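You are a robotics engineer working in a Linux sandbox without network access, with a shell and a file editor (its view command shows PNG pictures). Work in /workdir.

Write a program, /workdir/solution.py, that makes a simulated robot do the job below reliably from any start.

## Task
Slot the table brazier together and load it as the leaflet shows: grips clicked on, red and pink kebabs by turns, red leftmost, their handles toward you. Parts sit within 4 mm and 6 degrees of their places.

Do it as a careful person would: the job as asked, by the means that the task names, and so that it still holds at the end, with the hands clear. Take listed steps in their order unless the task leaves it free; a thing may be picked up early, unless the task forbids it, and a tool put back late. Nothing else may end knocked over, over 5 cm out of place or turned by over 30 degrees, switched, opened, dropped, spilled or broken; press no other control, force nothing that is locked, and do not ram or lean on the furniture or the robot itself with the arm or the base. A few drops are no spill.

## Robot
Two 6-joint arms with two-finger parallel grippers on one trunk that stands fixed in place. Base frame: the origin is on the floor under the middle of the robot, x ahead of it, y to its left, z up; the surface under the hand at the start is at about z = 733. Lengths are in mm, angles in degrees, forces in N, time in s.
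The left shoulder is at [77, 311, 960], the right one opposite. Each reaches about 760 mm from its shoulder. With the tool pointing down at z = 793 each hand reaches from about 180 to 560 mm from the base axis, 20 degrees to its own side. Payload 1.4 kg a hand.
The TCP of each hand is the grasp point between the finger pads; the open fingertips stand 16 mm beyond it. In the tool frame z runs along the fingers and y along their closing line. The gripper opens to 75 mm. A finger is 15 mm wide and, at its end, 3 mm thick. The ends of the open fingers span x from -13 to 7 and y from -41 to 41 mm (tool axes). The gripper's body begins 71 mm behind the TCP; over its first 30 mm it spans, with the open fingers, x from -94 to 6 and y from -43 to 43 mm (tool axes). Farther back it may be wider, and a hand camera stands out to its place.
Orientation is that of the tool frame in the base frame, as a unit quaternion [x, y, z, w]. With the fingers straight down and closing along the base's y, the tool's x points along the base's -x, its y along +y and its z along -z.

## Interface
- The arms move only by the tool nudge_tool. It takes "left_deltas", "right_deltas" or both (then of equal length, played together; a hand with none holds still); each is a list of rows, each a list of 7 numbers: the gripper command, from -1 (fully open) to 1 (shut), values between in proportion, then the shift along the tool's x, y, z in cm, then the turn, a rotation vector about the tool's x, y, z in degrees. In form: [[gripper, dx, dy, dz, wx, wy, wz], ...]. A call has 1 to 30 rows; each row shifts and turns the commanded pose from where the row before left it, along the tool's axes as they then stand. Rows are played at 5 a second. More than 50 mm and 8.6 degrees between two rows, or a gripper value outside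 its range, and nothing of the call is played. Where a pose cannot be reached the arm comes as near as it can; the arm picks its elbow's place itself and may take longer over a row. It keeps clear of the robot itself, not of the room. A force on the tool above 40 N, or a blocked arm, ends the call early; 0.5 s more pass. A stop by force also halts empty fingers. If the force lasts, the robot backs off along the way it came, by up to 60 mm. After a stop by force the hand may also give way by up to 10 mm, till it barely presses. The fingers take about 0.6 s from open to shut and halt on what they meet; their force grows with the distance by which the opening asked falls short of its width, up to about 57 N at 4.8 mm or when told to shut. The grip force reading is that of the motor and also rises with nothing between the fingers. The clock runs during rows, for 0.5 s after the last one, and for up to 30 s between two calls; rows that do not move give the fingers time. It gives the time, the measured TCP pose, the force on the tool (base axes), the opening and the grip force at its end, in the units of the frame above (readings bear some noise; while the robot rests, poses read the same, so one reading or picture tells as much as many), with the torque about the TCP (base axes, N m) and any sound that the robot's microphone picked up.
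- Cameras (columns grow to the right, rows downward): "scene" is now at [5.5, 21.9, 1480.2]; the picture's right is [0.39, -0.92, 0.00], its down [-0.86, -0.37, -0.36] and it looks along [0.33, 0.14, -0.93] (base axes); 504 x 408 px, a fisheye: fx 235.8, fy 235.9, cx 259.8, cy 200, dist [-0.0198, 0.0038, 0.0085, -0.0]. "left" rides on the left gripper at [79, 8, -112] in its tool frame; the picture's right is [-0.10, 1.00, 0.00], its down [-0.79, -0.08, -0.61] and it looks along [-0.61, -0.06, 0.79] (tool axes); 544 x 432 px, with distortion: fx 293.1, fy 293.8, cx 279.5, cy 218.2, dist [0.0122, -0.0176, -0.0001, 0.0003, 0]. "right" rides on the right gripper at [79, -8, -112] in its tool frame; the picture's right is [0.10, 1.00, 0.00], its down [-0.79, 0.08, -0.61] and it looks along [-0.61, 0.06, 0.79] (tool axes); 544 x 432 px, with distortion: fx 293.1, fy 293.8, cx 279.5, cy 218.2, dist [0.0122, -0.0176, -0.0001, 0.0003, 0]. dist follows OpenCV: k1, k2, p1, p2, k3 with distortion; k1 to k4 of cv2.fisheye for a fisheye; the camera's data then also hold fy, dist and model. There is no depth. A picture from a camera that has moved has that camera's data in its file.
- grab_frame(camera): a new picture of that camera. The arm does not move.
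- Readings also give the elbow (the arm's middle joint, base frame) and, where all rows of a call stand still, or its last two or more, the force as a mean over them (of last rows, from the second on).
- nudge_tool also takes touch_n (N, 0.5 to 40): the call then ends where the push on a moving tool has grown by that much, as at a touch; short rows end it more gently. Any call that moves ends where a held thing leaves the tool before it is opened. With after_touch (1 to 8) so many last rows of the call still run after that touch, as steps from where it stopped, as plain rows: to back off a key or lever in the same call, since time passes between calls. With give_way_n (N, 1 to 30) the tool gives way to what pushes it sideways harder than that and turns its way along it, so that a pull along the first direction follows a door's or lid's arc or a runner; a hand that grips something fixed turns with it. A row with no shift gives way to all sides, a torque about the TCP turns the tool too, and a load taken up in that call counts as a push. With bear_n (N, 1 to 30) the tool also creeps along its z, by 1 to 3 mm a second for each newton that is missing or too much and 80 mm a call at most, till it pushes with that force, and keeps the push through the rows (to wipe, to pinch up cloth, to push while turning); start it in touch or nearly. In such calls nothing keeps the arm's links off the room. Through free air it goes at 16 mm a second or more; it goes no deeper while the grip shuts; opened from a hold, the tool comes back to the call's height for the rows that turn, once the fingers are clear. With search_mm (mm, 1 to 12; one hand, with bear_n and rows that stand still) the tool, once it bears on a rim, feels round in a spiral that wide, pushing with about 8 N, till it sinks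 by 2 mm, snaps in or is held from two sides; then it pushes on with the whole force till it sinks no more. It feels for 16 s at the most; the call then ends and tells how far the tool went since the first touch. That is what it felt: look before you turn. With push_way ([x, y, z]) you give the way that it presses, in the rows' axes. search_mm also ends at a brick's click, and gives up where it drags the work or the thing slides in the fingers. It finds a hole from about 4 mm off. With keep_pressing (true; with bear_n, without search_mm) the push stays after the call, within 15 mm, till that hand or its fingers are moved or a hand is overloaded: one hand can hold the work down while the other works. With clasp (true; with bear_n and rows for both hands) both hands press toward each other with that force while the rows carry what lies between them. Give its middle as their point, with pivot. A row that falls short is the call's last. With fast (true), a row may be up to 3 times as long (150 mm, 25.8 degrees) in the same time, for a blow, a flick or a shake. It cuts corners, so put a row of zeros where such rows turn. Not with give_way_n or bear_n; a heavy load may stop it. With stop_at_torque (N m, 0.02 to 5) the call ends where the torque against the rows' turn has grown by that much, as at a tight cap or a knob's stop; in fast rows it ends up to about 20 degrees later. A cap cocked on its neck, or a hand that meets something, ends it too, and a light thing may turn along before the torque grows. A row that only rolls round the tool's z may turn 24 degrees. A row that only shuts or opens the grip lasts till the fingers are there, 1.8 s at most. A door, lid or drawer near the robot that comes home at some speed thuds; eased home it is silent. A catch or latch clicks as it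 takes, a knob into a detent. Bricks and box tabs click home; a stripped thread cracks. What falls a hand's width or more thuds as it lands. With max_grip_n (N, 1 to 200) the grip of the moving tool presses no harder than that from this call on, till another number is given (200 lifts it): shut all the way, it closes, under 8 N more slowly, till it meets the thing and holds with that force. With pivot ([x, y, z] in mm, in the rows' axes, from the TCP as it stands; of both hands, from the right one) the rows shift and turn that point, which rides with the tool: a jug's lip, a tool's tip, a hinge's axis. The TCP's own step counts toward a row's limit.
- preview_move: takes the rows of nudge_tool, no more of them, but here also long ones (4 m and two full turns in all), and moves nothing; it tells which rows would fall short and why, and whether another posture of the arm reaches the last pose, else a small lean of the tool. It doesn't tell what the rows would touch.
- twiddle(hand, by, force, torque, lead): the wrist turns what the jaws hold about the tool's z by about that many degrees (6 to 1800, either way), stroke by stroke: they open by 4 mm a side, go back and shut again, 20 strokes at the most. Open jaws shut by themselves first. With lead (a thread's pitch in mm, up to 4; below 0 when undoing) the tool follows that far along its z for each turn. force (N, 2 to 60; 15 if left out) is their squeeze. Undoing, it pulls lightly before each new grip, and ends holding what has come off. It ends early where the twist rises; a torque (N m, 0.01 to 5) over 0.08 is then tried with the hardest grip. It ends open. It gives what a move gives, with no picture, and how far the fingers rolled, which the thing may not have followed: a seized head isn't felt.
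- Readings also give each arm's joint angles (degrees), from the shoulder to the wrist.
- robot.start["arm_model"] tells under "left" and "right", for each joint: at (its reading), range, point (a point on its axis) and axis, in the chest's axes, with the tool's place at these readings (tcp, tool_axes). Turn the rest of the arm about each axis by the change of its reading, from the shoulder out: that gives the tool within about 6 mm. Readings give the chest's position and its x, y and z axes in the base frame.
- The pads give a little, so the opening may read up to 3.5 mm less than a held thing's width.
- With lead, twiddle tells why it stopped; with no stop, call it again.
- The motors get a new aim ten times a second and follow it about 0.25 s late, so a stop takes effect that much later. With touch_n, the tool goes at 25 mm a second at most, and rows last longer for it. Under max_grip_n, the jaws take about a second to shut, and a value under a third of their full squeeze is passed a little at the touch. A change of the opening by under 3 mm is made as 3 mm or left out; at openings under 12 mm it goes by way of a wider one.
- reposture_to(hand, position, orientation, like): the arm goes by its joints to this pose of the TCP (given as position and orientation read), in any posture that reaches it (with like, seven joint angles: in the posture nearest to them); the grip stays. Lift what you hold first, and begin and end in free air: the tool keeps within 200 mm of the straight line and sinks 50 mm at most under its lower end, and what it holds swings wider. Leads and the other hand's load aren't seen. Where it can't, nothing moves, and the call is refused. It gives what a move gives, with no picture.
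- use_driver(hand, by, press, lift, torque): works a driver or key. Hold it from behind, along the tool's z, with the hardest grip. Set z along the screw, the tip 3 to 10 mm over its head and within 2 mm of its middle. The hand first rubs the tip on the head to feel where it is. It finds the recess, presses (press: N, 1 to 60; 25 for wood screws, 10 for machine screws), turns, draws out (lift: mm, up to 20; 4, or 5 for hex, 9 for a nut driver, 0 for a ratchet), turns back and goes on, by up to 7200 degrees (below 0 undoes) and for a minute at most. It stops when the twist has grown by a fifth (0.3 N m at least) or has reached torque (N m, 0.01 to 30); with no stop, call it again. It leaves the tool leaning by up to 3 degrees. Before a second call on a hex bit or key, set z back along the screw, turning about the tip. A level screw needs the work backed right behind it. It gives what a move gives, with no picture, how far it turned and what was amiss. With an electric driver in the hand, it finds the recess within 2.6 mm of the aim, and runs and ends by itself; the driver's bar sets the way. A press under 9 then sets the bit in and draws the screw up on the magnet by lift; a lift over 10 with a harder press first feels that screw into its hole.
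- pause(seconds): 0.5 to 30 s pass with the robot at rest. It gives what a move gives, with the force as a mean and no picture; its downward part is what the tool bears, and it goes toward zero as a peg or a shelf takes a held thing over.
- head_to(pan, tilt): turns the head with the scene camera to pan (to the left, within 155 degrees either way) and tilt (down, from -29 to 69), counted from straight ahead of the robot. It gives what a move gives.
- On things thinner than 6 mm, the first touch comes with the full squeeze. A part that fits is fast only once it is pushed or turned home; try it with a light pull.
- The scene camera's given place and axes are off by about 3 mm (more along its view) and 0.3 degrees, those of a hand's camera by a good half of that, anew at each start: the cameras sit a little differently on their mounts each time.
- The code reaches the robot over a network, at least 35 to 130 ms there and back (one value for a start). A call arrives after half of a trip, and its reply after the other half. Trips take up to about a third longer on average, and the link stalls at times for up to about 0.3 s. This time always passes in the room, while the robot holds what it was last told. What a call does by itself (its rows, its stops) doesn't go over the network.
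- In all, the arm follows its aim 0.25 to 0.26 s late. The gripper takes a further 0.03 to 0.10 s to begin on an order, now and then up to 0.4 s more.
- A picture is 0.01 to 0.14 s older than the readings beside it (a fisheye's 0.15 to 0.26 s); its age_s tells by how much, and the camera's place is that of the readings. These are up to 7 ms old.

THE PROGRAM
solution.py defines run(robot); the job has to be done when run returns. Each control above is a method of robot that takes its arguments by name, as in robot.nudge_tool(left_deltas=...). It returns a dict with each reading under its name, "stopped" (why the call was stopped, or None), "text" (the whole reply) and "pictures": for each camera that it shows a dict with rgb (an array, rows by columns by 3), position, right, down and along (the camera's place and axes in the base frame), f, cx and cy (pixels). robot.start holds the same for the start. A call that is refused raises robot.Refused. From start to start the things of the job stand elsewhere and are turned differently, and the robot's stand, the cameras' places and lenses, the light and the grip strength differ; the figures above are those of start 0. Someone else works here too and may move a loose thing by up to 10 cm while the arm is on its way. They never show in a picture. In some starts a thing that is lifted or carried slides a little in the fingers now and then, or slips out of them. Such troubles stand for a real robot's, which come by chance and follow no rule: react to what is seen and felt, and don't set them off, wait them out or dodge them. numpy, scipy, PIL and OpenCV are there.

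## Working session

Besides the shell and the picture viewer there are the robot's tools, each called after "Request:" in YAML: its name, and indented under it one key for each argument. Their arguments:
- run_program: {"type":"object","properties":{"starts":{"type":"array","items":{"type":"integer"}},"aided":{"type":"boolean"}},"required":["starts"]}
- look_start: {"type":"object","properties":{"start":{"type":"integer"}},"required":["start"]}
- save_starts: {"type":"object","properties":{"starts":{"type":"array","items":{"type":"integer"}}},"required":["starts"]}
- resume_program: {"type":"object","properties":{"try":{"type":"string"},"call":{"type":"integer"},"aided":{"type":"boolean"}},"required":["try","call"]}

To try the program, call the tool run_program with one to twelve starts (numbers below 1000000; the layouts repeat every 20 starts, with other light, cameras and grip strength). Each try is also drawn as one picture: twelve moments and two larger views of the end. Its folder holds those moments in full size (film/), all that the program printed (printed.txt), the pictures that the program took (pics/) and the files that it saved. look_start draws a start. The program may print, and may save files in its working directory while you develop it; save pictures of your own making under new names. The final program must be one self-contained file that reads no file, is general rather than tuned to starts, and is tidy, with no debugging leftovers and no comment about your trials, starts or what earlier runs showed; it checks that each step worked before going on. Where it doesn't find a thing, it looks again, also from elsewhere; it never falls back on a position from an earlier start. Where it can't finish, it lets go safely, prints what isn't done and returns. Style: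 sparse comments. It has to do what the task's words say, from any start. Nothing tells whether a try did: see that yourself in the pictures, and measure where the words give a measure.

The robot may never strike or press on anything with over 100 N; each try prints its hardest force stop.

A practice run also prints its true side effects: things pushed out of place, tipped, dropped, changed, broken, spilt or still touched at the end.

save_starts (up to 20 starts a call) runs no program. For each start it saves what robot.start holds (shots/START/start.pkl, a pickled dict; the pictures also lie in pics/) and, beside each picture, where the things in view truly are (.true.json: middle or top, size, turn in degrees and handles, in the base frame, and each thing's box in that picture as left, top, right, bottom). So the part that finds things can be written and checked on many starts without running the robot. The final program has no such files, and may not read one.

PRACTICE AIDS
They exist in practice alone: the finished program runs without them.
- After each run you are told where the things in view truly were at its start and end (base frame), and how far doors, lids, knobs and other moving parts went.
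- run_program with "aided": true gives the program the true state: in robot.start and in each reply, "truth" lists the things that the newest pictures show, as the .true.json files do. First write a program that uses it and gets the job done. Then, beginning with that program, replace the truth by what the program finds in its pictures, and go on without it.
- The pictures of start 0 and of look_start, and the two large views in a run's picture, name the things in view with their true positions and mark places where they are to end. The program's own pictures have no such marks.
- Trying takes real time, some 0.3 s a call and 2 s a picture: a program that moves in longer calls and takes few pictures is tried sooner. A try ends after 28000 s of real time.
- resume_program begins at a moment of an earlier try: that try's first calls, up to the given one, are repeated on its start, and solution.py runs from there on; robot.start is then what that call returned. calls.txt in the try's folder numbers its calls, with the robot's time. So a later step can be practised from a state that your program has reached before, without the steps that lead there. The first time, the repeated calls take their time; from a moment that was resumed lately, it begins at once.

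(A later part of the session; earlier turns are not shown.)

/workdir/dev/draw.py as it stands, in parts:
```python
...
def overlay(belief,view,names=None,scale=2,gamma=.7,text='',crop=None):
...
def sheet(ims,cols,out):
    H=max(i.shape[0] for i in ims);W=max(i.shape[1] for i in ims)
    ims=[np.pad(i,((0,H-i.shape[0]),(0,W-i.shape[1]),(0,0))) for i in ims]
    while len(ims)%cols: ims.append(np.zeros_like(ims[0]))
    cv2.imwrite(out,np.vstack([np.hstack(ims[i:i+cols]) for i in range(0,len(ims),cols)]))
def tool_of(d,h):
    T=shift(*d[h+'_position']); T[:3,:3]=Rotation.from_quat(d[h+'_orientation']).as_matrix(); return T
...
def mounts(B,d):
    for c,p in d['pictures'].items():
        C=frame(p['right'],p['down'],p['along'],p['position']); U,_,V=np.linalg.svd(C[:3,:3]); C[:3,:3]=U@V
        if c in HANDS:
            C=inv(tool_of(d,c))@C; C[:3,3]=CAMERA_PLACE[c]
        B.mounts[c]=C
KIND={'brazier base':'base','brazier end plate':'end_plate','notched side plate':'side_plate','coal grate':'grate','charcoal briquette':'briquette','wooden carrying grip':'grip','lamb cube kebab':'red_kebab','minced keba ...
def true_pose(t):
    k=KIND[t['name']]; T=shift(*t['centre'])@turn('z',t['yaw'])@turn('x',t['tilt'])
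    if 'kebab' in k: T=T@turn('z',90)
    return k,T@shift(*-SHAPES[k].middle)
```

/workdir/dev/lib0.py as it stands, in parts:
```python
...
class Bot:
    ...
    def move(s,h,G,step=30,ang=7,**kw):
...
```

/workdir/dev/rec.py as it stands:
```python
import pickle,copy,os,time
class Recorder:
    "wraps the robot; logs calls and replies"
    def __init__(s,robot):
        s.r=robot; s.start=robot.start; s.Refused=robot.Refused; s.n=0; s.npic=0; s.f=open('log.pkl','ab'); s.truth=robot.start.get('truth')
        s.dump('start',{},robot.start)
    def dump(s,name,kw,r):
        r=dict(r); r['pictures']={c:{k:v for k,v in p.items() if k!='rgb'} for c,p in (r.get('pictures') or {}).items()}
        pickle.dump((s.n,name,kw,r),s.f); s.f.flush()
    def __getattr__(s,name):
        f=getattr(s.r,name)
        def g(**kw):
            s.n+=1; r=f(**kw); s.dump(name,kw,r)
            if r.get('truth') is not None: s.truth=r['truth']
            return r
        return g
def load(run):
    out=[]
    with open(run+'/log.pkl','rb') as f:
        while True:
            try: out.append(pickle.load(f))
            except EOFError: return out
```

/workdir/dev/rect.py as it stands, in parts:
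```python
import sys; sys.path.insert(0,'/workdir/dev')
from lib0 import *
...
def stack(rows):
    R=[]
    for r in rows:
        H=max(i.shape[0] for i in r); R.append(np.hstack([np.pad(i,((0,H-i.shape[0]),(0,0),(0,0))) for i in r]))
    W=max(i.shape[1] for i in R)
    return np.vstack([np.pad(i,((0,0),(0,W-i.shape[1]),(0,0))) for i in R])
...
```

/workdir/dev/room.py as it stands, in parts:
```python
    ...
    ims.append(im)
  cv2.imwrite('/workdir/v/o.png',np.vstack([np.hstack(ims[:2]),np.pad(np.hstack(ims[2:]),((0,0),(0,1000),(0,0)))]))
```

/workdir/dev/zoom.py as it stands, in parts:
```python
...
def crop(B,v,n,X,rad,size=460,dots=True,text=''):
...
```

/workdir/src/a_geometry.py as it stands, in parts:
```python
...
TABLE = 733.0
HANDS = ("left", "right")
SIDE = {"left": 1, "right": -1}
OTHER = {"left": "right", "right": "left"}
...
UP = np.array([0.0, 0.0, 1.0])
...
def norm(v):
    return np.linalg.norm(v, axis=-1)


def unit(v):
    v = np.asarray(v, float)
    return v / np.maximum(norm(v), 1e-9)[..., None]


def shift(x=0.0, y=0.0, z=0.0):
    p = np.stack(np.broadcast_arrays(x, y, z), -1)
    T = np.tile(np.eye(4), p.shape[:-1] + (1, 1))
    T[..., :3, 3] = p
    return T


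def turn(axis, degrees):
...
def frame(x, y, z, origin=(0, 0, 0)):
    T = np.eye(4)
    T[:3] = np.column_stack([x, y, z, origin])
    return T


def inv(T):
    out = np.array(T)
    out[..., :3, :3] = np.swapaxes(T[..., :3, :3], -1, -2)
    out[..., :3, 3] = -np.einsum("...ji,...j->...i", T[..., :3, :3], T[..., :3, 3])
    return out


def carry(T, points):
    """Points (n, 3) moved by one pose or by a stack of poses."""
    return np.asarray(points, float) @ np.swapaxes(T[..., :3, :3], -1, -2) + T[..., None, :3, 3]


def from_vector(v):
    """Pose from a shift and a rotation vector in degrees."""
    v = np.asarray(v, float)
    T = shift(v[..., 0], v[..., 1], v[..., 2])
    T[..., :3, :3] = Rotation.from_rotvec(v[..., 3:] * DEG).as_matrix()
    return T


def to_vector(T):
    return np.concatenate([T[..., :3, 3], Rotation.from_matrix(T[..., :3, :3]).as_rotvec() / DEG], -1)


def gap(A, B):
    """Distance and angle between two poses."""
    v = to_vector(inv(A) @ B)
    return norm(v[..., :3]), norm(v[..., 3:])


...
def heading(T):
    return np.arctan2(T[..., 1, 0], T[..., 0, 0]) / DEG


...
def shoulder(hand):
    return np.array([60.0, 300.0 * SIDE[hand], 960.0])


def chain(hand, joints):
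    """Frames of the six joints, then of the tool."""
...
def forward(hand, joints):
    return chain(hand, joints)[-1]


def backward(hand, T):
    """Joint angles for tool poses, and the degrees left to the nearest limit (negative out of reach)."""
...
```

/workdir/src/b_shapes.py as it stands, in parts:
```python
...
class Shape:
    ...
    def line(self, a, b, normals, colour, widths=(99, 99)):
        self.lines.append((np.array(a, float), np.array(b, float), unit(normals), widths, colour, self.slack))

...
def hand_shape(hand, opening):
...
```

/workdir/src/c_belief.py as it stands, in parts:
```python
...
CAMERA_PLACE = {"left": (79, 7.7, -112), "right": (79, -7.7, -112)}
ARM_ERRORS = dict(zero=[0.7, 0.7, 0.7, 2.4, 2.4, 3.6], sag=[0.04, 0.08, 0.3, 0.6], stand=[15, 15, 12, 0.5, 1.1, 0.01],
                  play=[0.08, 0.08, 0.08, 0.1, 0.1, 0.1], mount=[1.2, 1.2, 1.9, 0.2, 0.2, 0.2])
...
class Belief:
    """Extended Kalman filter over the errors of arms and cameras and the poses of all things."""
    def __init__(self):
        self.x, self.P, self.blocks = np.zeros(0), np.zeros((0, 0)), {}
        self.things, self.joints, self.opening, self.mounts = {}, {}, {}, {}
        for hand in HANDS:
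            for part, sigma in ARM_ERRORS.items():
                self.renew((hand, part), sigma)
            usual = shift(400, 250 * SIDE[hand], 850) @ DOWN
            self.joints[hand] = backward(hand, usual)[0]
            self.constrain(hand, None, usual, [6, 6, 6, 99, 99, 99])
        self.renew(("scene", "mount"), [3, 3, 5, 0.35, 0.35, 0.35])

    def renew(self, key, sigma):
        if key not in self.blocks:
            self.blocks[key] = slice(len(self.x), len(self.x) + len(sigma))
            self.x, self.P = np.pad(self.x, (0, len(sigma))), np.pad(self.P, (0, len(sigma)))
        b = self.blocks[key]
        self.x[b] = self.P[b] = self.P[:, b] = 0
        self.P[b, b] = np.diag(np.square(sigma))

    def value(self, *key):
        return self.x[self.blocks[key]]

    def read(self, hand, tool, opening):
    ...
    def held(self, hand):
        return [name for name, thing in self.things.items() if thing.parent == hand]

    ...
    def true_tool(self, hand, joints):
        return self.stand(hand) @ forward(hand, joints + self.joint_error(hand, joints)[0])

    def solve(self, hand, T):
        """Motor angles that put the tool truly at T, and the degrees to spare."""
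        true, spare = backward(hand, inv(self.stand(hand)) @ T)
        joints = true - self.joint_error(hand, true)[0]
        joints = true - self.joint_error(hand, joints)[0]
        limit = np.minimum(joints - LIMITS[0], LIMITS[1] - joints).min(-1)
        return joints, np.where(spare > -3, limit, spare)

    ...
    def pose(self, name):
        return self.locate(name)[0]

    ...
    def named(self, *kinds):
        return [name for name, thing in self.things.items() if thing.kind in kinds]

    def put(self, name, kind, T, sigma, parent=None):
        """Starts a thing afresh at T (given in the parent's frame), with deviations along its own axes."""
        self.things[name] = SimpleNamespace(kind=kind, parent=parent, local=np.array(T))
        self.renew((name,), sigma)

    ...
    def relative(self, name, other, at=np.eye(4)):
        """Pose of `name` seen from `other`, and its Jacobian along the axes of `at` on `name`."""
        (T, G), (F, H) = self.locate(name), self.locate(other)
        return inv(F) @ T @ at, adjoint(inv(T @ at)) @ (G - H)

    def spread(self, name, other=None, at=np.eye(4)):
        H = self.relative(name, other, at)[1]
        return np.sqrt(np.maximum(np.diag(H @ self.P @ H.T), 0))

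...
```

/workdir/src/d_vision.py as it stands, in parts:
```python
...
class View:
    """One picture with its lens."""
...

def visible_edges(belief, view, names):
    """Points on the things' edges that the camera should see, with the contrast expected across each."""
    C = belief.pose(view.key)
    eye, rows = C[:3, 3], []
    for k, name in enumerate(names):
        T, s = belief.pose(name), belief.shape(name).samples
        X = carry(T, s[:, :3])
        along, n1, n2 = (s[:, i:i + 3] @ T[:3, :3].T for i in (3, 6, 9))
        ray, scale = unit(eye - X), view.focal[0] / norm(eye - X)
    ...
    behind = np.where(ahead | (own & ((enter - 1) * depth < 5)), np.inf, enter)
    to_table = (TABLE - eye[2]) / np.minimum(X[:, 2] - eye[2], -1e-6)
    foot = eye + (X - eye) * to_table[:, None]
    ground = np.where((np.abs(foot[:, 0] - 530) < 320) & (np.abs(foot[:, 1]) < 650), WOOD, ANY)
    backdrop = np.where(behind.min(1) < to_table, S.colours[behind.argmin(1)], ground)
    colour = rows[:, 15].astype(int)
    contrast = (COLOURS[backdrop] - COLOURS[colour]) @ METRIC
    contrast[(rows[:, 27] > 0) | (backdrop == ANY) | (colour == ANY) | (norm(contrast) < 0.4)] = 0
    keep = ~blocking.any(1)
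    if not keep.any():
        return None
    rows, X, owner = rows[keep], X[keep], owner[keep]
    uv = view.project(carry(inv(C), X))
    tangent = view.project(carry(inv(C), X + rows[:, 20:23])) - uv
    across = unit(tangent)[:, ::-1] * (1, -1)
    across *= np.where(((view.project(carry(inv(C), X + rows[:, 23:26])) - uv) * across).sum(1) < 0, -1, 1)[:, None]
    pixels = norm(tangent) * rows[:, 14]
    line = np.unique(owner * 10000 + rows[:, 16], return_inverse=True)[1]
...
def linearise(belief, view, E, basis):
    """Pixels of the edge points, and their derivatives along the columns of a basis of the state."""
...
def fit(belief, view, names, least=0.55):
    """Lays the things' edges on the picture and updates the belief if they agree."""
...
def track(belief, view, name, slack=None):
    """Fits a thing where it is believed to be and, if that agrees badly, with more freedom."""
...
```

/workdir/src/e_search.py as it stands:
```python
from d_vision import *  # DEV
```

```bash
cd /workdir && python3 - <<'E'
import re
p='src/a_geometry.py'; s=open(p).read()
s+='''

ARM_RADII = np.array([55, 55, 55, 50, 48, 45, 42, 40, 38, 36])


def arm_spheres(hand, tools):
    """Centres of the balls that cover an arm."""
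    frames = chain(hand, backward(hand, tools)[0])
    o = [f[..., :3, 3] for f in frames]
    motor = o[4] + 75 * frames[4][..., :3, 2]
    return np.stack([(2 * o[1] + o[2]) / 3, (o[1] + 2 * o[2]) / 3, o[2], (3 * o[2] + o[3]) / 4, (o[2] + o[3]) / 2,
                     (o[2] + 3 * o[3]) / 4, o[3], (o[3] + o[4]) / 2, o[4], motor], -2)
'''
open(p,'w').write(s)
p='src/d_vision.py'; s=open(p).read()
s=s.replace('''def visible_edges(belief''','''def behind_arms(belief, camera, eye, points):
    balls = np.vstack([arm_spheres(hand, belief.pose(hand)) for hand in HANDS if hand != camera]) - eye
    rays = unit(points - eye)
    along = np.clip(rays @ balls.T, 0, norm(points - eye)[:, None])
    return (norm(along[..., None] * rays[:, None] - balls) < np.resize(ARM_RADII, len(balls))).any(1)


def visible_edges(belief''')
s=s.replace("    keep = ~blocking.any(1)\n","    keep = ~blocking.any(1) & ~behind_arms(belief, view.camera, eye, X)\n")
open(p,'w').write(s)
p='src/c_belief.py'; s=open(p).read()
s=s.replace('''self.mounts = {}, {}, {}, {}
''','''self.mounts = {}, {}, {}, {}
        self.fence = np.array([-600.0, 700.0])
''')
open(p,'w').write(s)
E
cat > src/f_motion.py <<'E'
from e_search import *  # DEV


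# ---------------------------------------------------------------- motion

class Setback(Exception):
    """A step did not work out; the job looks again and retries."""


PARKED = {hand: np.array([42.0 * SIDE[hand], -25, 28, 80, 0, 0]) for hand in HANDS}
JOINT_FRICTION = np.array([0.02, 0.2, 0.2, 0.27, 0.24, 0.26])
DECK = np.array([152.0, 412.0, 895.0])


def distance_to(belief, names, points, reach=60.0):
    """Distance from each point to the nearest of the things; exact only below `reach`."""
    flat = points.reshape(-1, 3).astype(np.float32)
    out = np.full(len(flat), reach, np.float32)
    for name in names:
        s, T = belief.shape(name), inv(belief.pose(name)).astype(np.float32)
        local = flat @ T[:3, :3].T + T[:3, 3]
        near = np.flatnonzero(((local > s.corners.min(0) - reach) & (local < s.corners.max(0) + reach)).all(1))
        if len(near):
            heights = s.planes[:, :3].astype(np.float32) @ local[near].T + s.planes[:, 3:].astype(np.float32)
            ends = np.cumsum(s.counts)
            for a, b in zip(ends - s.counts, ends):
                out[near] = np.minimum(out[near], heights[a:b].max(0))
    return out.reshape(points.shape[:-1])


def clearance(belief, hand, tools, opening=None, ignore=(), loads=None, reach=40.0):
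    """Least distance of the hand, its arm and what it holds from everything else, for each tool pose."""
    if loads is None:
        loads = {name: belief.relative(name, hand)[0] for name in belief.held(hand)}
    shape = hand_shape(hand, round(belief.opening[hand] if opening is None else opening))
    points = carry(tools, np.vstack([shape.skin] + [carry(T, belief.shape(name).skin) for name, T in loads.items()]))
    names = [n for n in list(belief.things) + [OTHER[hand]] if n not in ignore and n not in loads]
    sparse, own = points[..., ::5, :], arm_spheres(hand, tools)
    x, y, z = np.moveaxis(sparse, -1, 0)
    gaps = [distance_to(belief, names, points, reach), points[..., 2] - TABLE, np.hypot(x + 10, y) - 90,
            np.maximum(np.maximum(x - DECK[0], np.abs(y) - DECK[1]), z - DECK[2]),
            y - belief.fence[0], belief.fence[1] - y, own[..., 1] - ARM_RADII - belief.fence[0],
            distance_to(belief, names, own, 100.0) - ARM_RADII, own[..., 2] - ARM_RADII - TABLE]
    if OTHER[hand] not in ignore:
        other = arm_spheres(OTHER[hand], belief.pose(OTHER[hand]))
        gaps += [(norm(sparse[..., None, :] - other) - ARM_RADII).min(-1),
                 (norm(own[..., None, :] - other) - ARM_RADII - ARM_RADII[:, None]).min(-1)]
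    return np.min([g.min(-1) for g in gaps], 0)


def effort(hand, a, b):
    """Roughly the seconds that a move between two sets of joint angles takes."""
    A, B = forward(hand, a), forward(hand, b)
    return np.maximum(norm(A[..., :3, 3] - B[..., :3, 3]) / 200, norm(a - b) / 45)


def plan_path(belief, hand, goal, margin=22.0):
    """Motor angles from here to the goal by a lazy roadmap search, or None."""
    start = belief.joints[hand]
    ends = belief.true_tool(hand, np.array([start, goal]))
    room = clearance(belief, hand, ends)

    def free(joints):
        tools = belief.true_tool(hand, joints)
        away = norm(tools[:, None, :3, 3] - ends[:, :3, 3])
        needed = np.minimum(margin, (room - 2.5 + 0.12 * away).min(1))
        return clearance(belief, hand, tools, reach=margin + 5) >= needed

    def joined(a, b):
        path = np.linspace(a, b, int(effort(hand, a, b) * 12) + 3)[1:-1]
        return free(path[::3]).all() and free(path).all()

    if joined(start, goal):
        return [goal]
    rng = np.random.default_rng(1)
    for count in (60, 250):
        share = np.r_[np.zeros(4), np.ones(4), np.clip(rng.uniform(-0.2, 1.2, count), 0, 1)]
        offsets = np.c_[rng.normal(-20, 50, count), rng.normal(0, 50, count), rng.uniform(0, 220, count)]
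        offsets = np.vstack([np.outer([30, 60, 100, 150] * 2, UP), offsets])
        tilts = np.vstack([np.zeros((8, 6)), np.c_[np.zeros((count, 3)), rng.normal(0, count / 15 + 8, (count, 3))]])
        tools = shift(*offsets.T) @ belief.true_tool(hand, start + share[:, None] * (goal - start)) @ from_vector(tilts)
        nodes, spare = belief.solve(hand, tools)
        nodes = nodes[spare > 2]
        nodes = np.vstack([start, goal, nodes[free(nodes)] if len(nodes) else nodes])
        cost = effort(hand, nodes[:, None], nodes[None]) + 0.3
        cost[0, 1] = cost[1, 0] = np.inf
        checked = set()
        while len(checked) < 150:
            length, before = dijkstra(np.where(np.isfinite(cost), cost, 0), indices=1, return_predecessors=True)
            if not np.isfinite(length[0]):
                break
            route = [0]
            while route[-1] != 1:
                route.append(before[route[-1]])
            for i, j in zip(route, route[1:]):
                if (i, j) not in checked:
                    checked.add((i, j))
                    if not joined(nodes[i], nodes[j]):
                        cost[i, j] = cost[j, i] = np.inf
                        break
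            else:
                return list(nodes[route[1:]])
    return None


class Rig:
    """The robot's arms and cameras, tied to the belief."""

    def __init__(self, robot):
        self.robot, self.belief = robot, Belief()
        self.tool, self.aim, self.drag, self.asked = {}, {}, {}, {}
        self.take(robot.start)
        for hand in HANDS:
            self.aim[hand], self.drag[hand], self.asked[hand] = self.belief.joints[hand], np.zeros(6), 75.0

    def take(self, reply):
        self.reply = reply
        for hand in HANDS:
            T = shift(*reply[hand + "_position"])
            T[:3, :3] = Rotation.from_quat(reply[hand + "_orientation"]).as_matrix()
            self.tool[hand] = T
            self.belief.read(hand, T, reply[hand + "_grip_width"])
        return reply

    def picture(self, camera):
        picture = self.robot.grab_frame(camera=camera)["pictures"][camera]
        if camera not in self.belief.mounts:
            C = frame(picture["right"], picture["down"], picture["along"], picture["position"])
            C[:3, :3] = Rotation.from_matrix(C[:3, :3]).as_matrix()
            if camera in HANDS:
                C = inv(self.tool[camera]) @ C
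                if norm(C[:3, 3] - CAMERA_PLACE[camera]) < 4:
                    C[:3, 3] = CAMERA_PLACE[camera]
            self.belief.mounts[camera] = C
        return View(camera, picture)

    def play(self, hand, poses, **options):
        """Sends the steps between commanded poses as rows. Returns why the move was stopped, or None."""
        steps = to_vector(inv(poses[:-1]) @ poses[1:]) * (0.1, 0.1, 0.1, 1, 1, 1)
        rows = np.c_[np.full(len(steps), 1 - self.asked[hand] / 37.5), steps].tolist()
        for k in range(0, len(rows), 30):
            reply = self.take(self.robot.nudge_tool(**{hand + "_deltas": rows[k:k + 30]}, **options))
            if reply["stopped"]:
                self.aim[hand] = self.belief.joints[hand]
                return reply["stopped"]
        return None

    def follow(self, hand, path, speed=220.0, contact=False, **options):
        """Moves through motor angles, leading each joint by its friction. In contact the lag is kept."""
        knots = [self.aim[hand]] + list(path)
        dense = np.vstack([np.linspace(a, b, 30)[k > 0:] for k, (a, b) in enumerate(zip(knots, knots[1:]))])
        tools = forward(hand, dense)
        far, angle = gap(tools[:-1], tools[1:])
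        rows = np.r_[0, np.cumsum(np.maximum(far / (speed / 5), angle / min(7.0, speed / 15)) + 1e-6)]
        steps = np.ones(int(rows[-1]) + 1)
        if len(steps) > 2:
            steps = np.r_[0.5, steps, 0.4]
        marks = np.r_[0, np.cumsum(steps), steps.sum()] * rows[-1] / steps.sum()
        joints = np.column_stack([np.interp(marks, rows, column) for column in dense.T])
        drags = [self.drag[hand]]
        for step in np.diff(joints, axis=0):
            drags.append(np.clip(drags[-1] + 4 * step, -JOINT_FRICTION, JOINT_FRICTION))
        self.aim[hand], self.drag[hand] = joints[-1], drags[-1]
        stopped = self.play(hand, forward(hand, joints + drags), **options)
        if not contact:
            self.aim[hand] = self.belief.joints[hand]
        return stopped

    def lag(self, hand):
        """How far the tool stands from where it was sent."""
        return self.tool[hand][:3, 3] - forward(hand, self.aim[hand])[:3, 3]

    def settle(self, hand, T, within=1.0, tries=3):
        """Takes out what the soft joints leave between the tool and T."""
        for _ in range(tries):
            far, angle = gap(self.belief.pose(hand), T)
            if max(far, 3 * angle) < within:
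                break
            if self.follow(hand, [self.belief.solve(hand, T)[0]], 60):
                raise Setback("the hand met something")

    def travel(self, hand, goal, margin=22.0):
        """Free move around everything, to motor angles."""
        if norm(goal - self.belief.joints[hand]) < 0.3:
            return
        path = plan_path(self.belief, hand, goal, margin)
        if path is None:
            raise Setback("no way there")
        if self.follow(hand, path, 150 if self.belief.held(hand) else 220):
            raise Setback("the move was stopped")
        if gap(self.tool[hand], forward(hand, goal))[0] > 20:
            raise Setback("the arm fell short")

    def go(self, hand, T, margin=22.0):
        goal, spare = self.belief.solve(hand, T)
        if spare < 0:
            raise Setback("out of reach")
        self.travel(hand, goal, margin)

    def park(self, hand):
        if norm(PARKED[hand] - self.belief.joints[hand]) > 4:
            self.travel(hand, PARKED[hand])

    def glide(self, hand, T, speed=80.0, within=None, **options):
        """Straight move. Returns why it was stopped, or None."""
        A = self.belief.true_tool(hand, self.aim[hand])
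        step = to_vector(inv(A) @ T)
        shares = np.linspace(0, 1, int(norm(step[:3]) / 15 + norm(step[3:]) / 6) + 2)[1:]
        path, spare = self.belief.solve(hand, A @ from_vector(shares[:, None] * step))
        if spare.min() < -1.5:
            raise Setback("out of reach")
        stopped = self.follow(hand, path, speed, **options)
        if within and not stopped:
            self.settle(hand, T, within)
        return stopped

    def jaws(self, hand, opening, force=200):
        self.asked[hand] = float(np.clip(opening, 0, 75))
        self.play(hand, shift(np.zeros(2)), max_grip_n=force)
        return self.belief.opening[hand]
E
cat > dev/reach.py <<'E'
import sys; sys.path.insert(0,'/workdir/src')
from f_motion import *
def ok(h,pt,closing,leans,app=(0,0,-1),up=35):
    best=-99
    for f in (1,-1):
        y=f*np.array(closing,float); z=np.array(app,float)
        T=frame(np.cross(y,z),y,z,pt)@turn('y',leans)
        sp=np.minimum(backward(h,T)[1],backward(h,shift(z=up)@T)[1]); best=max(best,sp.max())
    return best
L=np.arange(-45,46,5.)
tests={'endR(L)':('left',(0,-122,112),(0,1,0),L),'endL(L)':('left',(0,122,112),(0,1,0),L),'endL tab':('left',(0,122,118),(1,0,0),L),'sideFar':('left',(65,0,95),(1,0,0),L),'grate':('left',(0,0,62),(0,1,0),L[4:-4]),
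'briqL(R)':('right',(0,68,62),(1,0,0),L[3:-3]),'briqR(L)':('left',(0,-68,62),(1,0,0),L[3:-3]),'gripL(R) end':('right',(0,122,130),(1,0,0),np.r_[L[:2],L[-2:],55,-55]),'gripL(R) face':('right',(0,122,130),(0,1,0),L),'kebabL':('right',(-115,95,110),(0,1,0),L)}
ys=range(200,-81,-40)
print('y   ',*[f'{y:4d}' for y in ys])
for n,(h,o,c,l) in tests.items():
    print(n)
    for x in (400,440,480,520,560): print(x,'',*[f'{ok(h,np.add((x,y,TABLE),o),c,l):4.0f}' for y in ys])
E
python3 dev/reach.py
```

```text
y     200  160  120   80   40    0  -40  -80
endR(L)
400    59   62   59   58   52   45   24    1
440    65   63   61   57   52   35    7   -5
480    68   65   60   55   41   22   -9  -16
520    67   64   56   44   27  -12  -14  -30
560    61   53   42   28   -3  -19  -19  -46
endL(L)
400    54   54   54   53   56   56   59   62
440    59   59   59   58   60   61   65   64
480    63   63   64   63   65   66   68   65
520    68   68   69   68   69   72   67   64
560    74   74   73   71   74   69   62   54
endL tab
400    32   31   34   38   42   48   52   54
440    28   28   30   35   39   45   47   49
480    23   23   25   30   34   40   44   47
520    16   16   18   23   29   32   36   38
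560     3    3    7   12   19   23   18   12
sideFar
400    36   40   44   47   50   50   51   45
440    30   35   40   44   46   44   37   26
480    21   28   30   33   29   21    8   -4
520   -10    7   13   15   11    6  -12  -20
560   -42  -37  -33  -32  -33  -37  -43  -52
grate
400    57   58   60   63   59   54   49   41
440    61   62   64   60   56   51   45   29
480    65   63   60   56   52   44   30    4
520    60   58   55   50   40   27    0  -17
560    52   48   41   32   18  -14  -24  -20
briqL(R)
400   -28  -25  -11   28   44   53   55   57
440   -29  -23  -20   -6   27   42   49   50
480   -52  -29  -17  -14  -10   22   36   43
520   -77  -55  -34  -16   -8   -4    8   25
560   -99  -82  -62  -44  -29  -15    2    7
briqR(L)
400    51   56   57   57   55   53   44   28
440    48   50   51   50   49   42   27   -6
480    42   44   44   43   36   22  -10  -14
520    35   35   34   25    8   -4   -8  -16
560    22   17   12    7    2  -15  -29  -44
gripL(R) end
400   -34  -12   28   44   53   53   56   55
440   -35  -29   -1   28   43   49   49   52
480   -38  -32  -24  -11   24   38   45   42
520   -63  -41  -27  -20  -14   14   28   37
560   -90  -67  -47  -30  -18  -14   -5    7
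gripL(R) face
400   -96  -61  -29    1   20   42   52   54
440   -99  -70  -37   -5   -3   32   49   56
480   -99  -81  -48  -18   -9   17   39   53
520   -99  -94  -62  -32  -14  -15   24   41
560   -99  -99  -78  -48  -20  -19  -13   24
kebabL
400   -59  -26   16   34   43   47   52   53
440   -60  -27   10   32   46   49   54   55
480   -64  -31    5   24   46   50   55   57
520   -71  -37   -0   12   38   52   56   59
560   -79  -46  -15   -5   27   46   55   61
```

```bash
cd /workdir && python3 - <<'E'
p='src/f_motion.py'; s=open(p).read()
s=s.replace("ignore=(), loads=None, reach=40.0):","ignore=(), loads=None, reach=40.0, sink=0.0):")
s=s.replace('''    points = carry(tools, np.vstack([shape.skin] + [carry(T, belief.shape(name).skin) for name, T in loads.items()]))
''','''    skin = np.vstack([shape.skin] + [carry(T, belief.shape(name).skin) for name, T in loads.items()])
    points = carry(tools, skin)
''')
s=s.replace("points[..., 2] - TABLE, np.hypot(x + 10, y) - 90,\n            np.maximum(","points[..., 2] - TABLE + sink * (skin[:, 2] > -20),\n            np.hypot(x + 10, y) - 90, np.maximum(")
s=s.replace("self.asked = {}, {}, {}, {}","self.asked, self.lens = {}, {}, {}, {}, {}")
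s=s.replace('''        self.take(robot.start)
''','''        self.take(robot.start)
        for camera, picture in robot.start["pictures"].items():
            self.mount(camera, picture)
''')
a=s.index("    def picture(self"); b=s.index("    def play(")
s=s[:a]+'''    def mount(self, camera, picture):
        C = frame(picture["right"], picture["down"], picture["along"], picture["position"])
        C[:3, :3] = Rotation.from_matrix(C[:3, :3]).as_matrix()
        if camera in HANDS:
            C = inv(self.tool[camera]) @ C
            if norm(C[:3, 3] - CAMERA_PLACE[camera]) < 4:
                C[:3, 3] = CAMERA_PLACE[camera]
        self.belief.mounts[camera], self.lens[camera] = C, View(camera, picture)

    def picture(self, camera):
        picture = self.robot.grab_frame(camera=camera)["pictures"][camera]
        if camera not in HANDS:
            self.mount(camera, picture)
        return View(camera, picture)

'''+s[b:]
open(p,'w').write(s)
E
cat > src/g_looking.py <<'E'
from f_motion import *  # DEV


# ---------------------------------------------------------------- looking

LANDMARKS = ("base", "grate", "briquette", "end_plate", "side_plate", "grip", "tray", "red_kebab", "pink_kebab")


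def centre(belief, name):
    return carry(belief.pose(name), [belief.shape(name).middle])[0]


def viewpoints(belief, hand, targets, distances, rng, count=500):
    """Random tool poses from which the hand's camera sees one of the points past the fingers."""
    targets = np.atleast_2d(targets)
    targets = targets[rng.integers(len(targets), size=count)]
    way = targets - shoulder(hand)
    joints = np.zeros((count, 6))
    joints[:, 0] = np.arctan2(way[:, 1], way[:, 0]) / DEG
    joints[:, 3:] = rng.uniform((25, -45, -105), (105, 45, 105), (count, 3))
    tools = forward(hand, joints)
    rays = unit(np.c_[rng.uniform(-0.38, -0.1, count), rng.uniform(-0.2, 0.2, count), np.ones(count)])
    seen = CAMERA_PLACE[hand] + rays * rng.uniform(*distances, (count, 1))
    tools[:, :3, 3] = targets - np.einsum("nij,nj->ni", tools[:, :3, :3], seen)
    joints, spare = belief.solve(hand, tools)
    return joints[spare > 6]


def doubt_after(belief, view, names, H, root):
    """Log volume of the uncertainty of H x that a picture of these things would leave."""
    information = np.eye(root.shape[1])
    E = visible_edges(belief, view, names)
    if E is not None:
        J = np.einsum("nk,nkr->nr", E.across, linearise(belief, view, E, root)[1])
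        information += (J.T * E.count * np.where(norm(E.contrast) > 0, 0.5, 0.15) / E.sigma ** 2) @ J
    A = H @ root
    return np.linalg.slogdet(A @ np.linalg.solve(information, A.T) + 0.04 * np.eye(len(H)))[1] / 2


class Watcher(Rig):
    """Keeps the belief true to the pictures."""

    def __init__(self, robot):
        super().__init__(robot)
        self.rng = np.random.default_rng(0)

    def slack(self, name):
        """How a thing may have moved unnoticed: in the fingers, in its seat or on the table."""
        parent = self.belief.things[name].parent
        if parent in HANDS:
            return [4, 0.5, 4, 1.5, 8, 1.5], self.belief.pose(parent)
        return ([2, 2, 3, 2, 2, 2] if parent else [6, 6, 0.3, 0.3, 0.3, 4]), shift(*centre(self.belief, name))

    def observe(self, camera, focus=(), extra=3):
        """Takes a picture and fits the things in focus and a few others. Returns the fits by name."""
        B, view = self.belief, self.picture(camera)
        if camera in HANDS and not B.held(camera) and B.spread(view.key, camera)[1] > 0.12:
            fit(B, view, [camera])
        names = B.named(*LANDMARKS)
        E = visible_edges(B, view, names)
        weight = np.zeros(len(names)) if E is None else np.bincount(
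            E.owner, E.count * np.where(norm(E.contrast) > 0, 1, 0.3), len(names))
        others = [names[k] for k in np.argsort(-weight) if weight[k] > 10 and names[k] not in focus]
        anchors = [name for name in others if B.things[name].parent not in HANDS]
        if anchors and B.spread(view.key, anchors[0])[3:].max() > 1.0:
            fit(B, view, anchors[:6])
        fits = {name: track(B, view, name) for name in others[:extra]}
        fits.update({name: track(B, view, name, self.slack(name)) for name in focus})
        return fits

    def aim_camera(self, hand, targets, names, H, distances=(230, 330), margin=35.0, tries=14):
        """Takes the hand to where a picture of the named things tells most about H x."""
        B = self.belief
        joints = viewpoints(B, hand, targets, distances, self.rng)[:90]
        if len(joints):
            joints = joints[clearance(B, hand, B.true_tool(hand, joints), reach=margin + 5) >= margin][:tries]
        variance, axes = np.linalg.eigh(B.P)
        root, here, costs = axes * np.sqrt(np.maximum(variance, 0)), B.joints[hand], []
        for candidate in joints:
            B.joints[hand] = candidate
            costs.append(doubt_after(B, self.lens[hand], names, H, root) + 0.25 * effort(hand, here, candidate))
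        B.joints[hand] = here
        for k in np.argsort(costs)[:3]:
            if plan_path(B, hand, joints[k], 0.75 * margin) is not None:
                self.travel(hand, joints[k], 0.75 * margin)
                return True
        return False

    def calibrate(self, hand, views=6):
        """Learns how the arm's readings err, from views of the things on its side of the table."""
        B = self.belief
        names = B.named(*LANDMARKS)
        targets = [centre(B, n) for n in names if (centre(B, n)[1] - 30) * SIDE[hand] > -120]
        H = np.vstack([np.eye(len(B.x))[B.blocks[hand, part]] / np.c_[ARM_ERRORS[part]] * 6
                       for part in ("zero", "sag", "stand")])
        for k in range(views):
            wary = B.spread(hand)[3:].max() > 1.0
            if self.aim_camera(hand, targets, names, H, (330, 400) if wary else (230, 340), 80 if wary else 45):
                self.observe(hand, extra=6)
        self.park(hand)
E
cat > src/h_grasps.py <<'E'
from g_looking import *  # DEV


# ---------------------------------------------------------------- grasps

X_AXIS, Y_AXIS = np.eye(3)[:2]


def pinches(points, closing, approach, leans, bites, width, opening, cost=0.0, force=200, floor=1.0, style="flat"):
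    """Tool poses on a thing: the fingertips reach `bite` past a point and lean about the closing line."""
    out = []
    for (k, point), sign, lean, bite in itertools.product(enumerate(points), (1, -1), leans, bites):
        T = frame(np.cross(sign * closing, approach), sign * closing, approach, point) @ turn("y", lean)
        out.append(SimpleNamespace(T=T @ shift(z=bite - 16), width=width, opening=opening, force=force, floor=floor,
                                   style=style, cost=cost + 0.5 * (k > 0) + 1.5 * (1 - bite / max(bites))))
    return out


def span(limit, step):
    return np.arange(-limit, limit + 1, step)


@functools.lru_cache
def grasps(kind):
    if kind == "end_plate":
        found = (pinches([(0, 0, 92), (35, 0, 80), (-35, 0, 80)], Y_AXIS, -UP, span(50, 10), (8,), 3, 24)
                 + pinches([(0, 0, 108)], X_AXIS, -UP, span(150, 7.5), (3, 4, 5, 6, 8), 30, 52, 2, floor=0.0, style="swing"))
    elif kind == "side_plate":
        found = pinches([(0, 0, 55), (38, 0, 55), (-38, 0, 55)], Y_AXIS, -UP, span(50, 10), (10,), 3, 22)
    elif kind == "grate":
        found = (pinches([(0, 0, 20)], X_AXIS, -UP, span(32, 8), (6, 9), 5, 28)
                 + pinches([(0, 0, 20)], Y_AXIS, -UP, span(32, 8), (6, 9), 28, 48, 2))
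    elif kind == "briquette":
        found = pinches([(0, 0, 0), (15, 0, 0), (-15, 0, 0)], Y_AXIS, -UP, span(40, 10), (3, 5), 36, 58, force=20,
                        style="edge")
    elif kind == "grip":
        found = (pinches([(0, 0, 16)], Y_AXIS, -UP, span(40, 10), (4, 8), 13, 34)
                 + pinches([(0, 0, 12), (0, 0, 8)], X_AXIS, -UP, span(127, 7.5), (1, 3, 5, 8), 60, 75, 1))
    else:
        found = pinches([(-112, 0, 0), (-135, 0, 0)], Y_AXIS, -UP, span(48, 8), (3, 6), 15, 32)
    shape = SHAPES[kind]
    return [g for g in found if inside(shape, carry(g.T, hand_shape("left", g.opening).skin)).min() > 2]


def inside(shape, points):
    """Distance of points from a shape, both in its frame."""
    heights = points @ shape.planes[:, :3].T + shape.planes[:, 3]
    return np.maximum.reduceat(heights, np.cumsum(shape.counts) - shape.counts, -1).min(-1)


def headroom(belief, name, T, tools):
    """The lift that brings the fingertips clear of the thing's top."""
    return carry(T, belief.shape(name).corners)[:, 2].max() - carry(tools, [(0, 0, 16)])[..., 0, 2] + 15


def rate(belief, hand, name, T, choices, rise=0.0, careful=True):
    """Cost of each grasp while the thing is at T; infinite where it cannot be done."""
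    tools = T @ np.array([g.T for g in choices])
    opening, floor = np.array([(g.opening, g.floor) for g in choices]).T
    lifted = shift(z=np.maximum(headroom(belief, name, T, tools), rise)) @ tools
    spare = np.minimum(belief.solve(hand, tools)[1], belief.solve(hand, lifted)[1] + 1)
    tilt = np.arccos(np.clip(-tools[:, 2, 2], -1, 1)) / DEG
    cost = np.where(spare > 2.5, (tilt / 40) ** 2 + 8 / np.maximum(spare, 1), np.inf)
    for size in set(opening):
        k = np.flatnonzero((opening == size) & np.isfinite(cost))
        if len(k):
            low = carry(tools[k], hand_shape(hand, size).corners)[..., 2].min(-1) - TABLE < floor[k]
            cost[k[low]], k = np.inf, k[~low]
        if careful and len(k):
            room = clearance(belief, hand, np.array([tools[k], lifted[k]]), size, (name, OTHER[hand]), {}, 12, 12).min(0)
            cost[k] += np.where(room > 2, 0.2 * (12 - room), np.inf)
    return cost
E
cat > dev/hook.py <<'E'
import sys,os,time,pickle; sys.path[:0]=['/workdir/src','/workdir/dev']
import d_vision, g_looking
from draw import *
from rec import Recorder
np.set_printoptions(precision=1,suppress=True,linewidth=170)
LOG=None; T0=time.time()
def log(*a):
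    global LOG
    if LOG is None: LOG=open('dev.log','a')
    print(*a,file=LOG,flush=True)
def truth_things(B,truth,sig=1.5,seed=0):
    cnt={}; rng=np.random.default_rng(seed)
    for t in truth:
        k,T=true_pose(t); sg=[sig,sig,.3,.1,.1,1]
        if 'plate' in k: sg=[sig,sig,.5,1,.3,1]
        if k in('base','grate','briquette','grip'): T[2,3]+=TABLE-carry(T,SHAPES[k].corners)[:,2].min()
        if t['tilt']>45: sg=[sig,.5,sig,.5,1,.5] if k=='grip' else [2,2,2,2,2,2]
        if 'kebab' in k:
            sg=[2,sig,.5,3,1,1]; T[2,3]=751.7
        cnt[k]=cnt.get(k,0)+1; B.put(k if k in('base','grate') else f'{k}{cnt[k]}',k,T,sg)
    sp=min(B.named('side_plate'),key=lambda n:B.pose(n)[0,3])
    B.put('rack','rack',shift(*B.pose(sp)[:2,3],TABLE)@turn('z',-90),[1]*6)
    kb=B.named('red_kebab','pink_kebab')
    B.put('tray','tray',shift(*np.mean([carry(B.pose(n),[[-35,0,0]])[0] for n in kb],0)[:2],TABLE)@turn('z',heading(B.pose(kb[0]))),[2,2,.3,.1,.1,1])
    B.fence=np.array([B.pose('tray')[1,3]-380,B.pose('rack')[1,3]+450])
def watch(cls):
    "logs each observation and keeps picture + belief"
    pic,obs=cls.picture,cls.observe
    def picture(s,c):
        s._view=pic(s,c); s._before=pickle.dumps(slim(s.belief)); return s._view
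    def observe(s,c,focus=(),*a,**k):
        r=obs(s,c,focus,*a,**k); n=s.robot.n
        txt=' '.join(f"{short(n_)}{'*' if n_ in focus else ''}:{f.seen:.0f}/{f.quality*100:.0f}/{f.step:.1f}" for n_,f in r.items())
        log(f'  [{n}] {c[0].upper()} {txt}')
        v=s._view; os.makedirs('obs',exist_ok=True)
        pickle.dump((c,dict(rgb=v.rgb.astype('u1'),f=v.focal[0],fy=v.focal[1],cx=v.centre[0],cy=v.centre[1],dist=v.dist,model='fish' if v.fisheye else ''),s._before,slim(s.belief),txt),open(f'obs/{n}.pk','wb'))
        return r
    cls.picture,cls.observe=picture,observe
def slim(B):
    import copy; B=copy.copy(B); return B
def short(n): return {'end_':'E','side':'S','grat':'G','briq':'Q','grip':'g','red_':'r','pink':'p','base':'B','tray':'T'}.get(n[:4],n)+(n[-1] if n[-1].isdigit() else '')
def checkpoint(R,tag=''):
    d={k:v for k,v in R.__dict__.items() if k not in('robot','_view','_before','reply')}
    pickle.dump(d,open(f'ck{R.robot.n}.pk','wb')); log(f'CHECKPOINT {R.robot.n} {tag} t={time.time()-T0:.0f}')
def restore(R,run,n):
    R.__dict__.update(pickle.load(open(f'/workdir/runs/{run}/ck{n}.pk','rb'))); R.robot.n=n; R.take(R.robot.start)
def state(R,h):
    r=R.reply; return f"lag{R.lag(h)} F{np.array(r[h+'_wrist_force'])} w{r[h+'_grip_width']} gf{r[h+'_gripper_force']} {r['stopped'] or ''}"
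E
cat > dev/show.py <<'E'
# show.py RUN n1 n2 ... [-s scale] [-c cols] [-b (prior)] [-r raw]
from draw import *
import pickle,sys,glob
a=sys.argv[1:]; opt=lambda k,d:(type(d)(a.pop(a.index(k)+1)),a.remove(k))[0] if k in a else d
sc=opt('-s',1.0); cols=opt('-c',3); crop=opt('-x',''); flags=[x for x in a if x[0]=='-']; a=[x for x in a if x[0]!='-']
run=sorted(glob.glob(f'/workdir/runs/*{a[0]}*'))[-1]; ims=[]
for n in a[1:]:
    c,p,b0,B,txt=pickle.load(open(f'{run}/obs/{n}.pk','rb'))
    if '-b' in flags: B=pickle.loads(b0)
    if '-r' in flags: B.things={'x':SimpleNamespace(kind='grip',parent=None,local=np.eye(4))}; B.renew(('x',),[1]*6)
    ims.append(overlay(B,View(c,p),list(B.things),scale=sc,text=f'{n} {txt}',crop=[int(x) for x in crop.split(',')] if crop else None))
sheet(ims,min(cols,len(ims)),'/workdir/v/o.png')
E
cat > solution.py <<'E'
import sys; sys.path[:0]=['/workdir/src','/workdir/dev']
from h_grasps import *
from hook import *
watch(Watcher)
def run(robot):
    R=Watcher(Recorder(robot)); B=R.belief
    tr=robot.start['truth']
    for h in HANDS: R.park(h)
    R.take(R.robot.head_to(pan=0,tilt=58))
    p=R.robot.grab_frame(camera='scene'); R.mount('scene',p['pictures']['scene'])
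    pickle.dump((p['pictures']['scene'],{k:v for k,v in R.reply.items() if k!='pictures'},p.get('truth'),tr),open('scene.pkl','wb'))
    truth_things(B,tr)
    R.observe('scene',extra=20)
    for h in HANDS:
        R.calibrate(h); log(h,*[B.value(h,p) for p in ARM_ERRORS],state(R,h))
    checkpoint(R,'calibrated')
E
```

```text
(no output)
```

Request:
run_program:
  starts: [19,14]
  aided: true

```text
start 19: the program ran to its end; ended at 7 s after 5 calls; force stops 0; side effects: none; picture: runs/010_start19/film.png
truly, at the start (base frame, mm): brazier base middle [527.0, 58.0, 747.0], turned -93.0 degrees; brazier end plate middle [550.0, 380.0, 801.0], turned -90.0 degrees; notched side plate middle [440.0, 380.0, 776.0], turned -90.0 degrees; brazier end plate middle [688.0, 409.0, 744.0], turned -76.0 degrees; notched side plate middle [495.0, 380.0, 776.0], turned -90.0 degrees; coal grate middle [319.0, 430.0, 749.0], turned -88.0 degrees; charcoal briquette middle [360.0, -56.0, 749.0], turned 69.0 degrees; charcoal briquette middle [299.0, 97.0, 749.0], turned 174.0 degrees; lamb cube kebab middle [504.0, -218.0, 751.0], turned -84.0 degrees; minced kebab middle [514.0, -312.0, 751.0], turned -84.0 degrees; lamb cube kebab middle [509.0, -265.0, 751.0], turned -84.0 degrees; minced kebab middle [528.0, -452.0, 751.0], turned -84.0 degrees; lamb cube kebab middle [523.0, -405.0, 751.0], turned -84.0 degrees; minced kebab middle [519.0, -358.0, 751.0], turned -84.0 degrees; wooden carrying grip middle [308.0, -206.0, 739.0], turned 64.0 degrees; wooden carrying grip middle [273.0, -313.0, 746.0], turned -94.0 degrees
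truly, at the end (base frame, mm): brazier base middle [527.0, 58.0, 747.0], turned -93.0 degrees; brazier end plate middle [550.0, 380.0, 801.0], turned -90.0 degrees; notched side plate middle [440.0, 380.0, 776.0], turned -90.0 degrees; brazier end plate middle [688.0, 409.0, 744.0], turned -76.0 degrees; notched side plate middle [495.0, 380.0, 776.0], turned -90.0 degrees; coal grate middle [319.0, 430.0, 749.0], turned -88.0 degrees; charcoal briquette middle [360.0, -56.0, 749.0], turned 69.0 degrees; charcoal briquette middle [299.0, 97.0, 749.0], turned 174.0 degrees; lamb cube kebab middle [504.0, -218.0, 751.0], turned -84.0 degrees; minced kebab middle [514.0, -312.0, 751.0], turned -84.0 degrees; lamb cube kebab middle [509.0, -265.0, 751.0], turned -84.0 degrees; minced kebab middle [528.0, -452.0, 751.0], turned -84.0 degrees; lamb cube kebab middle [523.0, -405.0, 751.0], turned -84.0 degrees; minced kebab middle [519.0, -358.0, 751.0], turned -84.0 degrees; wooden carrying grip middle [308.0, -206.0, 739.0], turned 64.0 degrees; wooden carrying grip middle [273.0, -313.0, 746.0], turned -94.0 degrees

start 14: the program ran to its end; ended at 7 s after 5 calls; force stops 0; side effects: none; picture: runs/010_start14/film.png
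truly, at the start (base frame, mm): brazier base middle [507.0, 110.0, 747.0], turned -88.0 degrees; brazier end plate middle [550.0, 430.0, 801.0], turned -90.0 degrees; notched side plate middle [440.0, 430.0, 776.0], turned -90.0 degrees; brazier end plate middle [605.0, 430.0, 801.0], turned -90.0 degrees; notched side plate middle [495.0, 430.0, 776.0], turned -90.0 degrees; coal grate middle [337.0, 403.0, 749.0], turned -88.0 degrees; charcoal briquette middle [317.0, 172.0, 749.0], turned 111.0 degrees; charcoal briquette middle [330.0, -14.0, 749.0], turned 30.0 degrees; lamb cube kebab middle [495.0, -148.0, 751.0], turned -92.0 degrees; minced kebab middle [492.0, -242.0, 751.0], turned -92.0 degrees; lamb cube kebab middle [493.0, -195.0, 751.0], turned -92.0 degrees; minced kebab middle [488.0, -383.0, 751.0], turned -92.0 degrees; lamb cube kebab middle [489.0, -336.0, 751.0], turned -92.0 degrees; minced kebab middle [491.0, -289.0, 751.0], turned -92.0 degrees; wooden carrying grip middle [304.0, -167.0, 739.0], turned 66.0 degrees; wooden carrying grip middle [281.0, -275.0, 746.0], turned -63.0 degrees
truly, at the end (base frame, mm): brazier base middle [507.0, 110.0, 747.0], turned -88.0 degrees; brazier end plate middle [550.0, 430.0, 801.0], turned -90.0 degrees; notched side plate middle [440.0, 430.0, 776.0], turned -90.0 degrees; brazier end plate middle [605.0, 430.0, 801.0], turned -90.0 degrees; notched side plate middle [495.0, 430.0, 776.0], turned -90.0 degrees; coal grate middle [337.0, 403.0, 749.0], turned -88.0 degrees; charcoal briquette middle [317.0, 172.0, 749.0], turned 111.0 degrees; charcoal briquette middle [330.0, -14.0, 749.0], turned 30.0 degrees; lamb cube kebab middle [495.0, -148.0, 751.0], turned -92.0 degrees; minced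 kebab middle [492.0, -242.0, 751.0], turned -92.0 degrees; lamb cube kebab middle [493.0, -195.0, 751.0], turned -92.0 degrees; minced kebab middle [488.0, -383.0, 751.0], turned -92.0 degrees; lamb cube kebab middle [489.0, -336.0, 751.0], turned -92.0 degrees; minced kebab middle [491.0, -289.0, 751.0], turned -92.0 degrees; wooden carrying grip middle [304.0, -167.0, 739.0], turned 66.0 degrees; wooden carrying grip middle [281.0, -275.0, 746.0], turned -63.0 degrees
```

```bash
cd /workdir && cat > dev/mock.py <<'E'
# kinematic stand-in for the robot: rows are played exactly, pictures are not looked at
from hook import *
import hook,re
def truths():
    D={}
    for l in open('/workdir/truths.txt'):
        if l.startswith('---'): cur=int(l.split()[1]); D[cur]=[]; continue
        m=re.match(r'\s+(.*?) \[(.*?)\] \[(.*?)\] (\S+) (\S+)',l)
        D[cur].append(dict(name=m[1],centre=eval(m[2]),size=eval(m[3]),yaw=float(m[4]),tilt=float(m[5])))
    return D
class Mock:
    Refused=RuntimeError
    def __init__(s,start):
        s.start=pickle.load(open(f'/workdir/shots/{start}/start.pkl','rb')); s.n=0; s.rows=0
        s.T={h:tool_of(s.start,h) for h in HANDS}; s.w={h:75. for h in HANDS}; s.width=lambda h:0
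    def reply(s):
        r=dict(stopped=None,text='',clock=s.rows/5)
        for h in HANDS:
            r.update({h+'_position':s.T[h][:3,3].copy(),h+'_orientation':Rotation.from_matrix(s.T[h][:3,:3]).as_quat(),h+'_grip_width':s.w[h],h+'_wrist_force':[0,0,0],h+'_gripper_force':0})
        return r
    def nudge_tool(s,**kw):
        s.n+=1
        for h in HANDS:
            for r in kw.get(h+'_deltas',[]):
                v=np.array(r[1:])*(10,10,10,1,1,1); assert norm(v[:3])<=50 and norm(v[3:])<=8.6,v
                s.T[h]=s.T[h]@from_vector(v); s.w[h]=max((1-r[0])*37.5,s.width(h)); s.rows+=1
        return s.reply()
    def head_to(s,**kw): s.n+=1; return s.reply()
    def pause(s,**kw): s.n+=1; return s.reply()
E
cat > dev/t7.py <<'E'
from mock import *
from h_grasps import *
R=Watcher(Mock(19)); B=R.belief
for h in HANDS: R.park(h)
truth_things(B,truths()[19])
names=B.named(*LANDMARKS); h='left'
targets=[centre(B,n) for n in names if (centre(B, n)[1] - 30) * SIDE[h] > -120]
j=viewpoints(B,h,targets,(330,400),R.rng); print(len(j)); print(np.sort(clearance(B,h,B.true_tool(h,j),reach=85))[::10])
E
cd dev && python3 t7.py; cat ../runs/010_start19/dev.log
```

```text
263
[-158.1  -71.7  -22.2   -6.8    5.6   23.5   29.3   36.    38.1   42.3   45.    45.    45.    45.    45.    45.    45.    45.    45.    45.    45.    45.    45.    45.
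   45.    45.    45. ]
  [5] S G:63/86/0.6 T:12/95/1.0 E2:12/84/0.8
left [ 0. -0. -0. -0. -0. -0.] [-0. -0.  0. -0.] [ 0.8 -0.1  1.6 -0.  -0.1  0. ] [ 0. -0. -0. -0. -0. -0.] [0. 0. 0. 0. 0. 0.] lag[-0.1 -0.1 -0.1] F[1.7 0.  2.1] w74.9 gf0.1 
right [-0. -0. -0. -0.  0.  0.] [-0. -0.  0. -0.] [ 0.8  0.1  1.6  0.  -0.1 -0. ] [-0. -0. -0. -0.  0.  0.] [0. 0. 0. 0. 0. 0.] lag[0.  0.1 0. ] F[ 1.8 -0.7  2.3] w74.9 gf0.0 
CHECKPOINT 5 calibrated t=5
```

```bash
cd /workdir && sed -i 's/distance_to(belief, names, own, 100.0) - ARM_RADII/distance_to(belief, names, own, reach + 55) - ARM_RADII/' src/f_motion.py && sed -i 's/if weight\[k\] > 10 and names/if weight[k] > 6 and names/' src/g_looking.py
```

```text
(no output)
```

Request:
run_program:
  starts: [19]
  aided: true

```text
start 19: the program ran to its end; ended at 67 s after 31 calls; force stops 0; side effects: none; picture: runs/011_start19/film.png
truly, at the start (base frame, mm): brazier base middle [527.0, 58.0, 747.0], turned -93.0 degrees; brazier end plate middle [550.0, 380.0, 801.0], turned -90.0 degrees; notched side plate middle [440.0, 380.0, 776.0], turned -90.0 degrees; brazier end plate middle [688.0, 409.0, 744.0], turned -76.0 degrees; notched side plate middle [495.0, 380.0, 776.0], turned -90.0 degrees; coal grate middle [319.0, 430.0, 749.0], turned -88.0 degrees; charcoal briquette middle [360.0, -56.0, 749.0], turned 69.0 degrees; charcoal briquette middle [299.0, 97.0, 749.0], turned 174.0 degrees; lamb cube kebab middle [504.0, -218.0, 751.0], turned -84.0 degrees; minced kebab middle [514.0, -312.0, 751.0], turned -84.0 degrees; lamb cube kebab middle [509.0, -265.0, 751.0], turned -84.0 degrees; minced kebab middle [528.0, -452.0, 751.0], turned -84.0 degrees; lamb cube kebab middle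 [523.0, -405.0, 751.0], turned -84.0 degrees; minced kebab middle [519.0, -358.0, 751.0], turned -84.0 degrees; wooden carrying grip middle [308.0, -206.0, 739.0], turned 64.0 degrees; wooden carrying grip middle [273.0, -313.0, 746.0], turned -94.0 degrees
truly, at the end (base frame, mm): brazier base middle [527.0, 58.0, 747.0], turned -93.0 degrees; brazier end plate middle [550.0, 380.0, 801.0], turned -90.0 degrees; notched side plate middle [440.0, 380.0, 776.0], turned -90.0 degrees; brazier end plate middle [688.0, 409.0, 744.0], turned -76.0 degrees; notched side plate middle [495.0, 380.0, 776.0], turned -90.0 degrees; coal grate middle [319.0, 430.0, 749.0], turned -88.0 degrees; charcoal briquette middle [360.0, -56.0, 749.0], turned 69.0 degrees; charcoal briquette middle [299.0, 97.0, 749.0], turned 174.0 degrees; lamb cube kebab middle [504.0, -218.0, 751.0], turned -84.0 degrees; minced kebab middle [514.0, -312.0, 751.0], turned -84.0 degrees; lamb cube kebab middle [509.0, -265.0, 751.0], turned -84.0 degrees; minced kebab middle [528.0, -452.0, 751.0], turned -84.0 degrees; lamb cube kebab middle [523.0, -405.0, 751.0], turned -84.0 degrees; minced kebab middle [519.0, -358.0, 751.0], turned -84.0 degrees; wooden carrying grip middle [308.0, -206.0, 739.0], turned 64.0 degrees; wooden carrying grip middle [273.0, -313.0, 746.0], turned -94.0 degrees
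```

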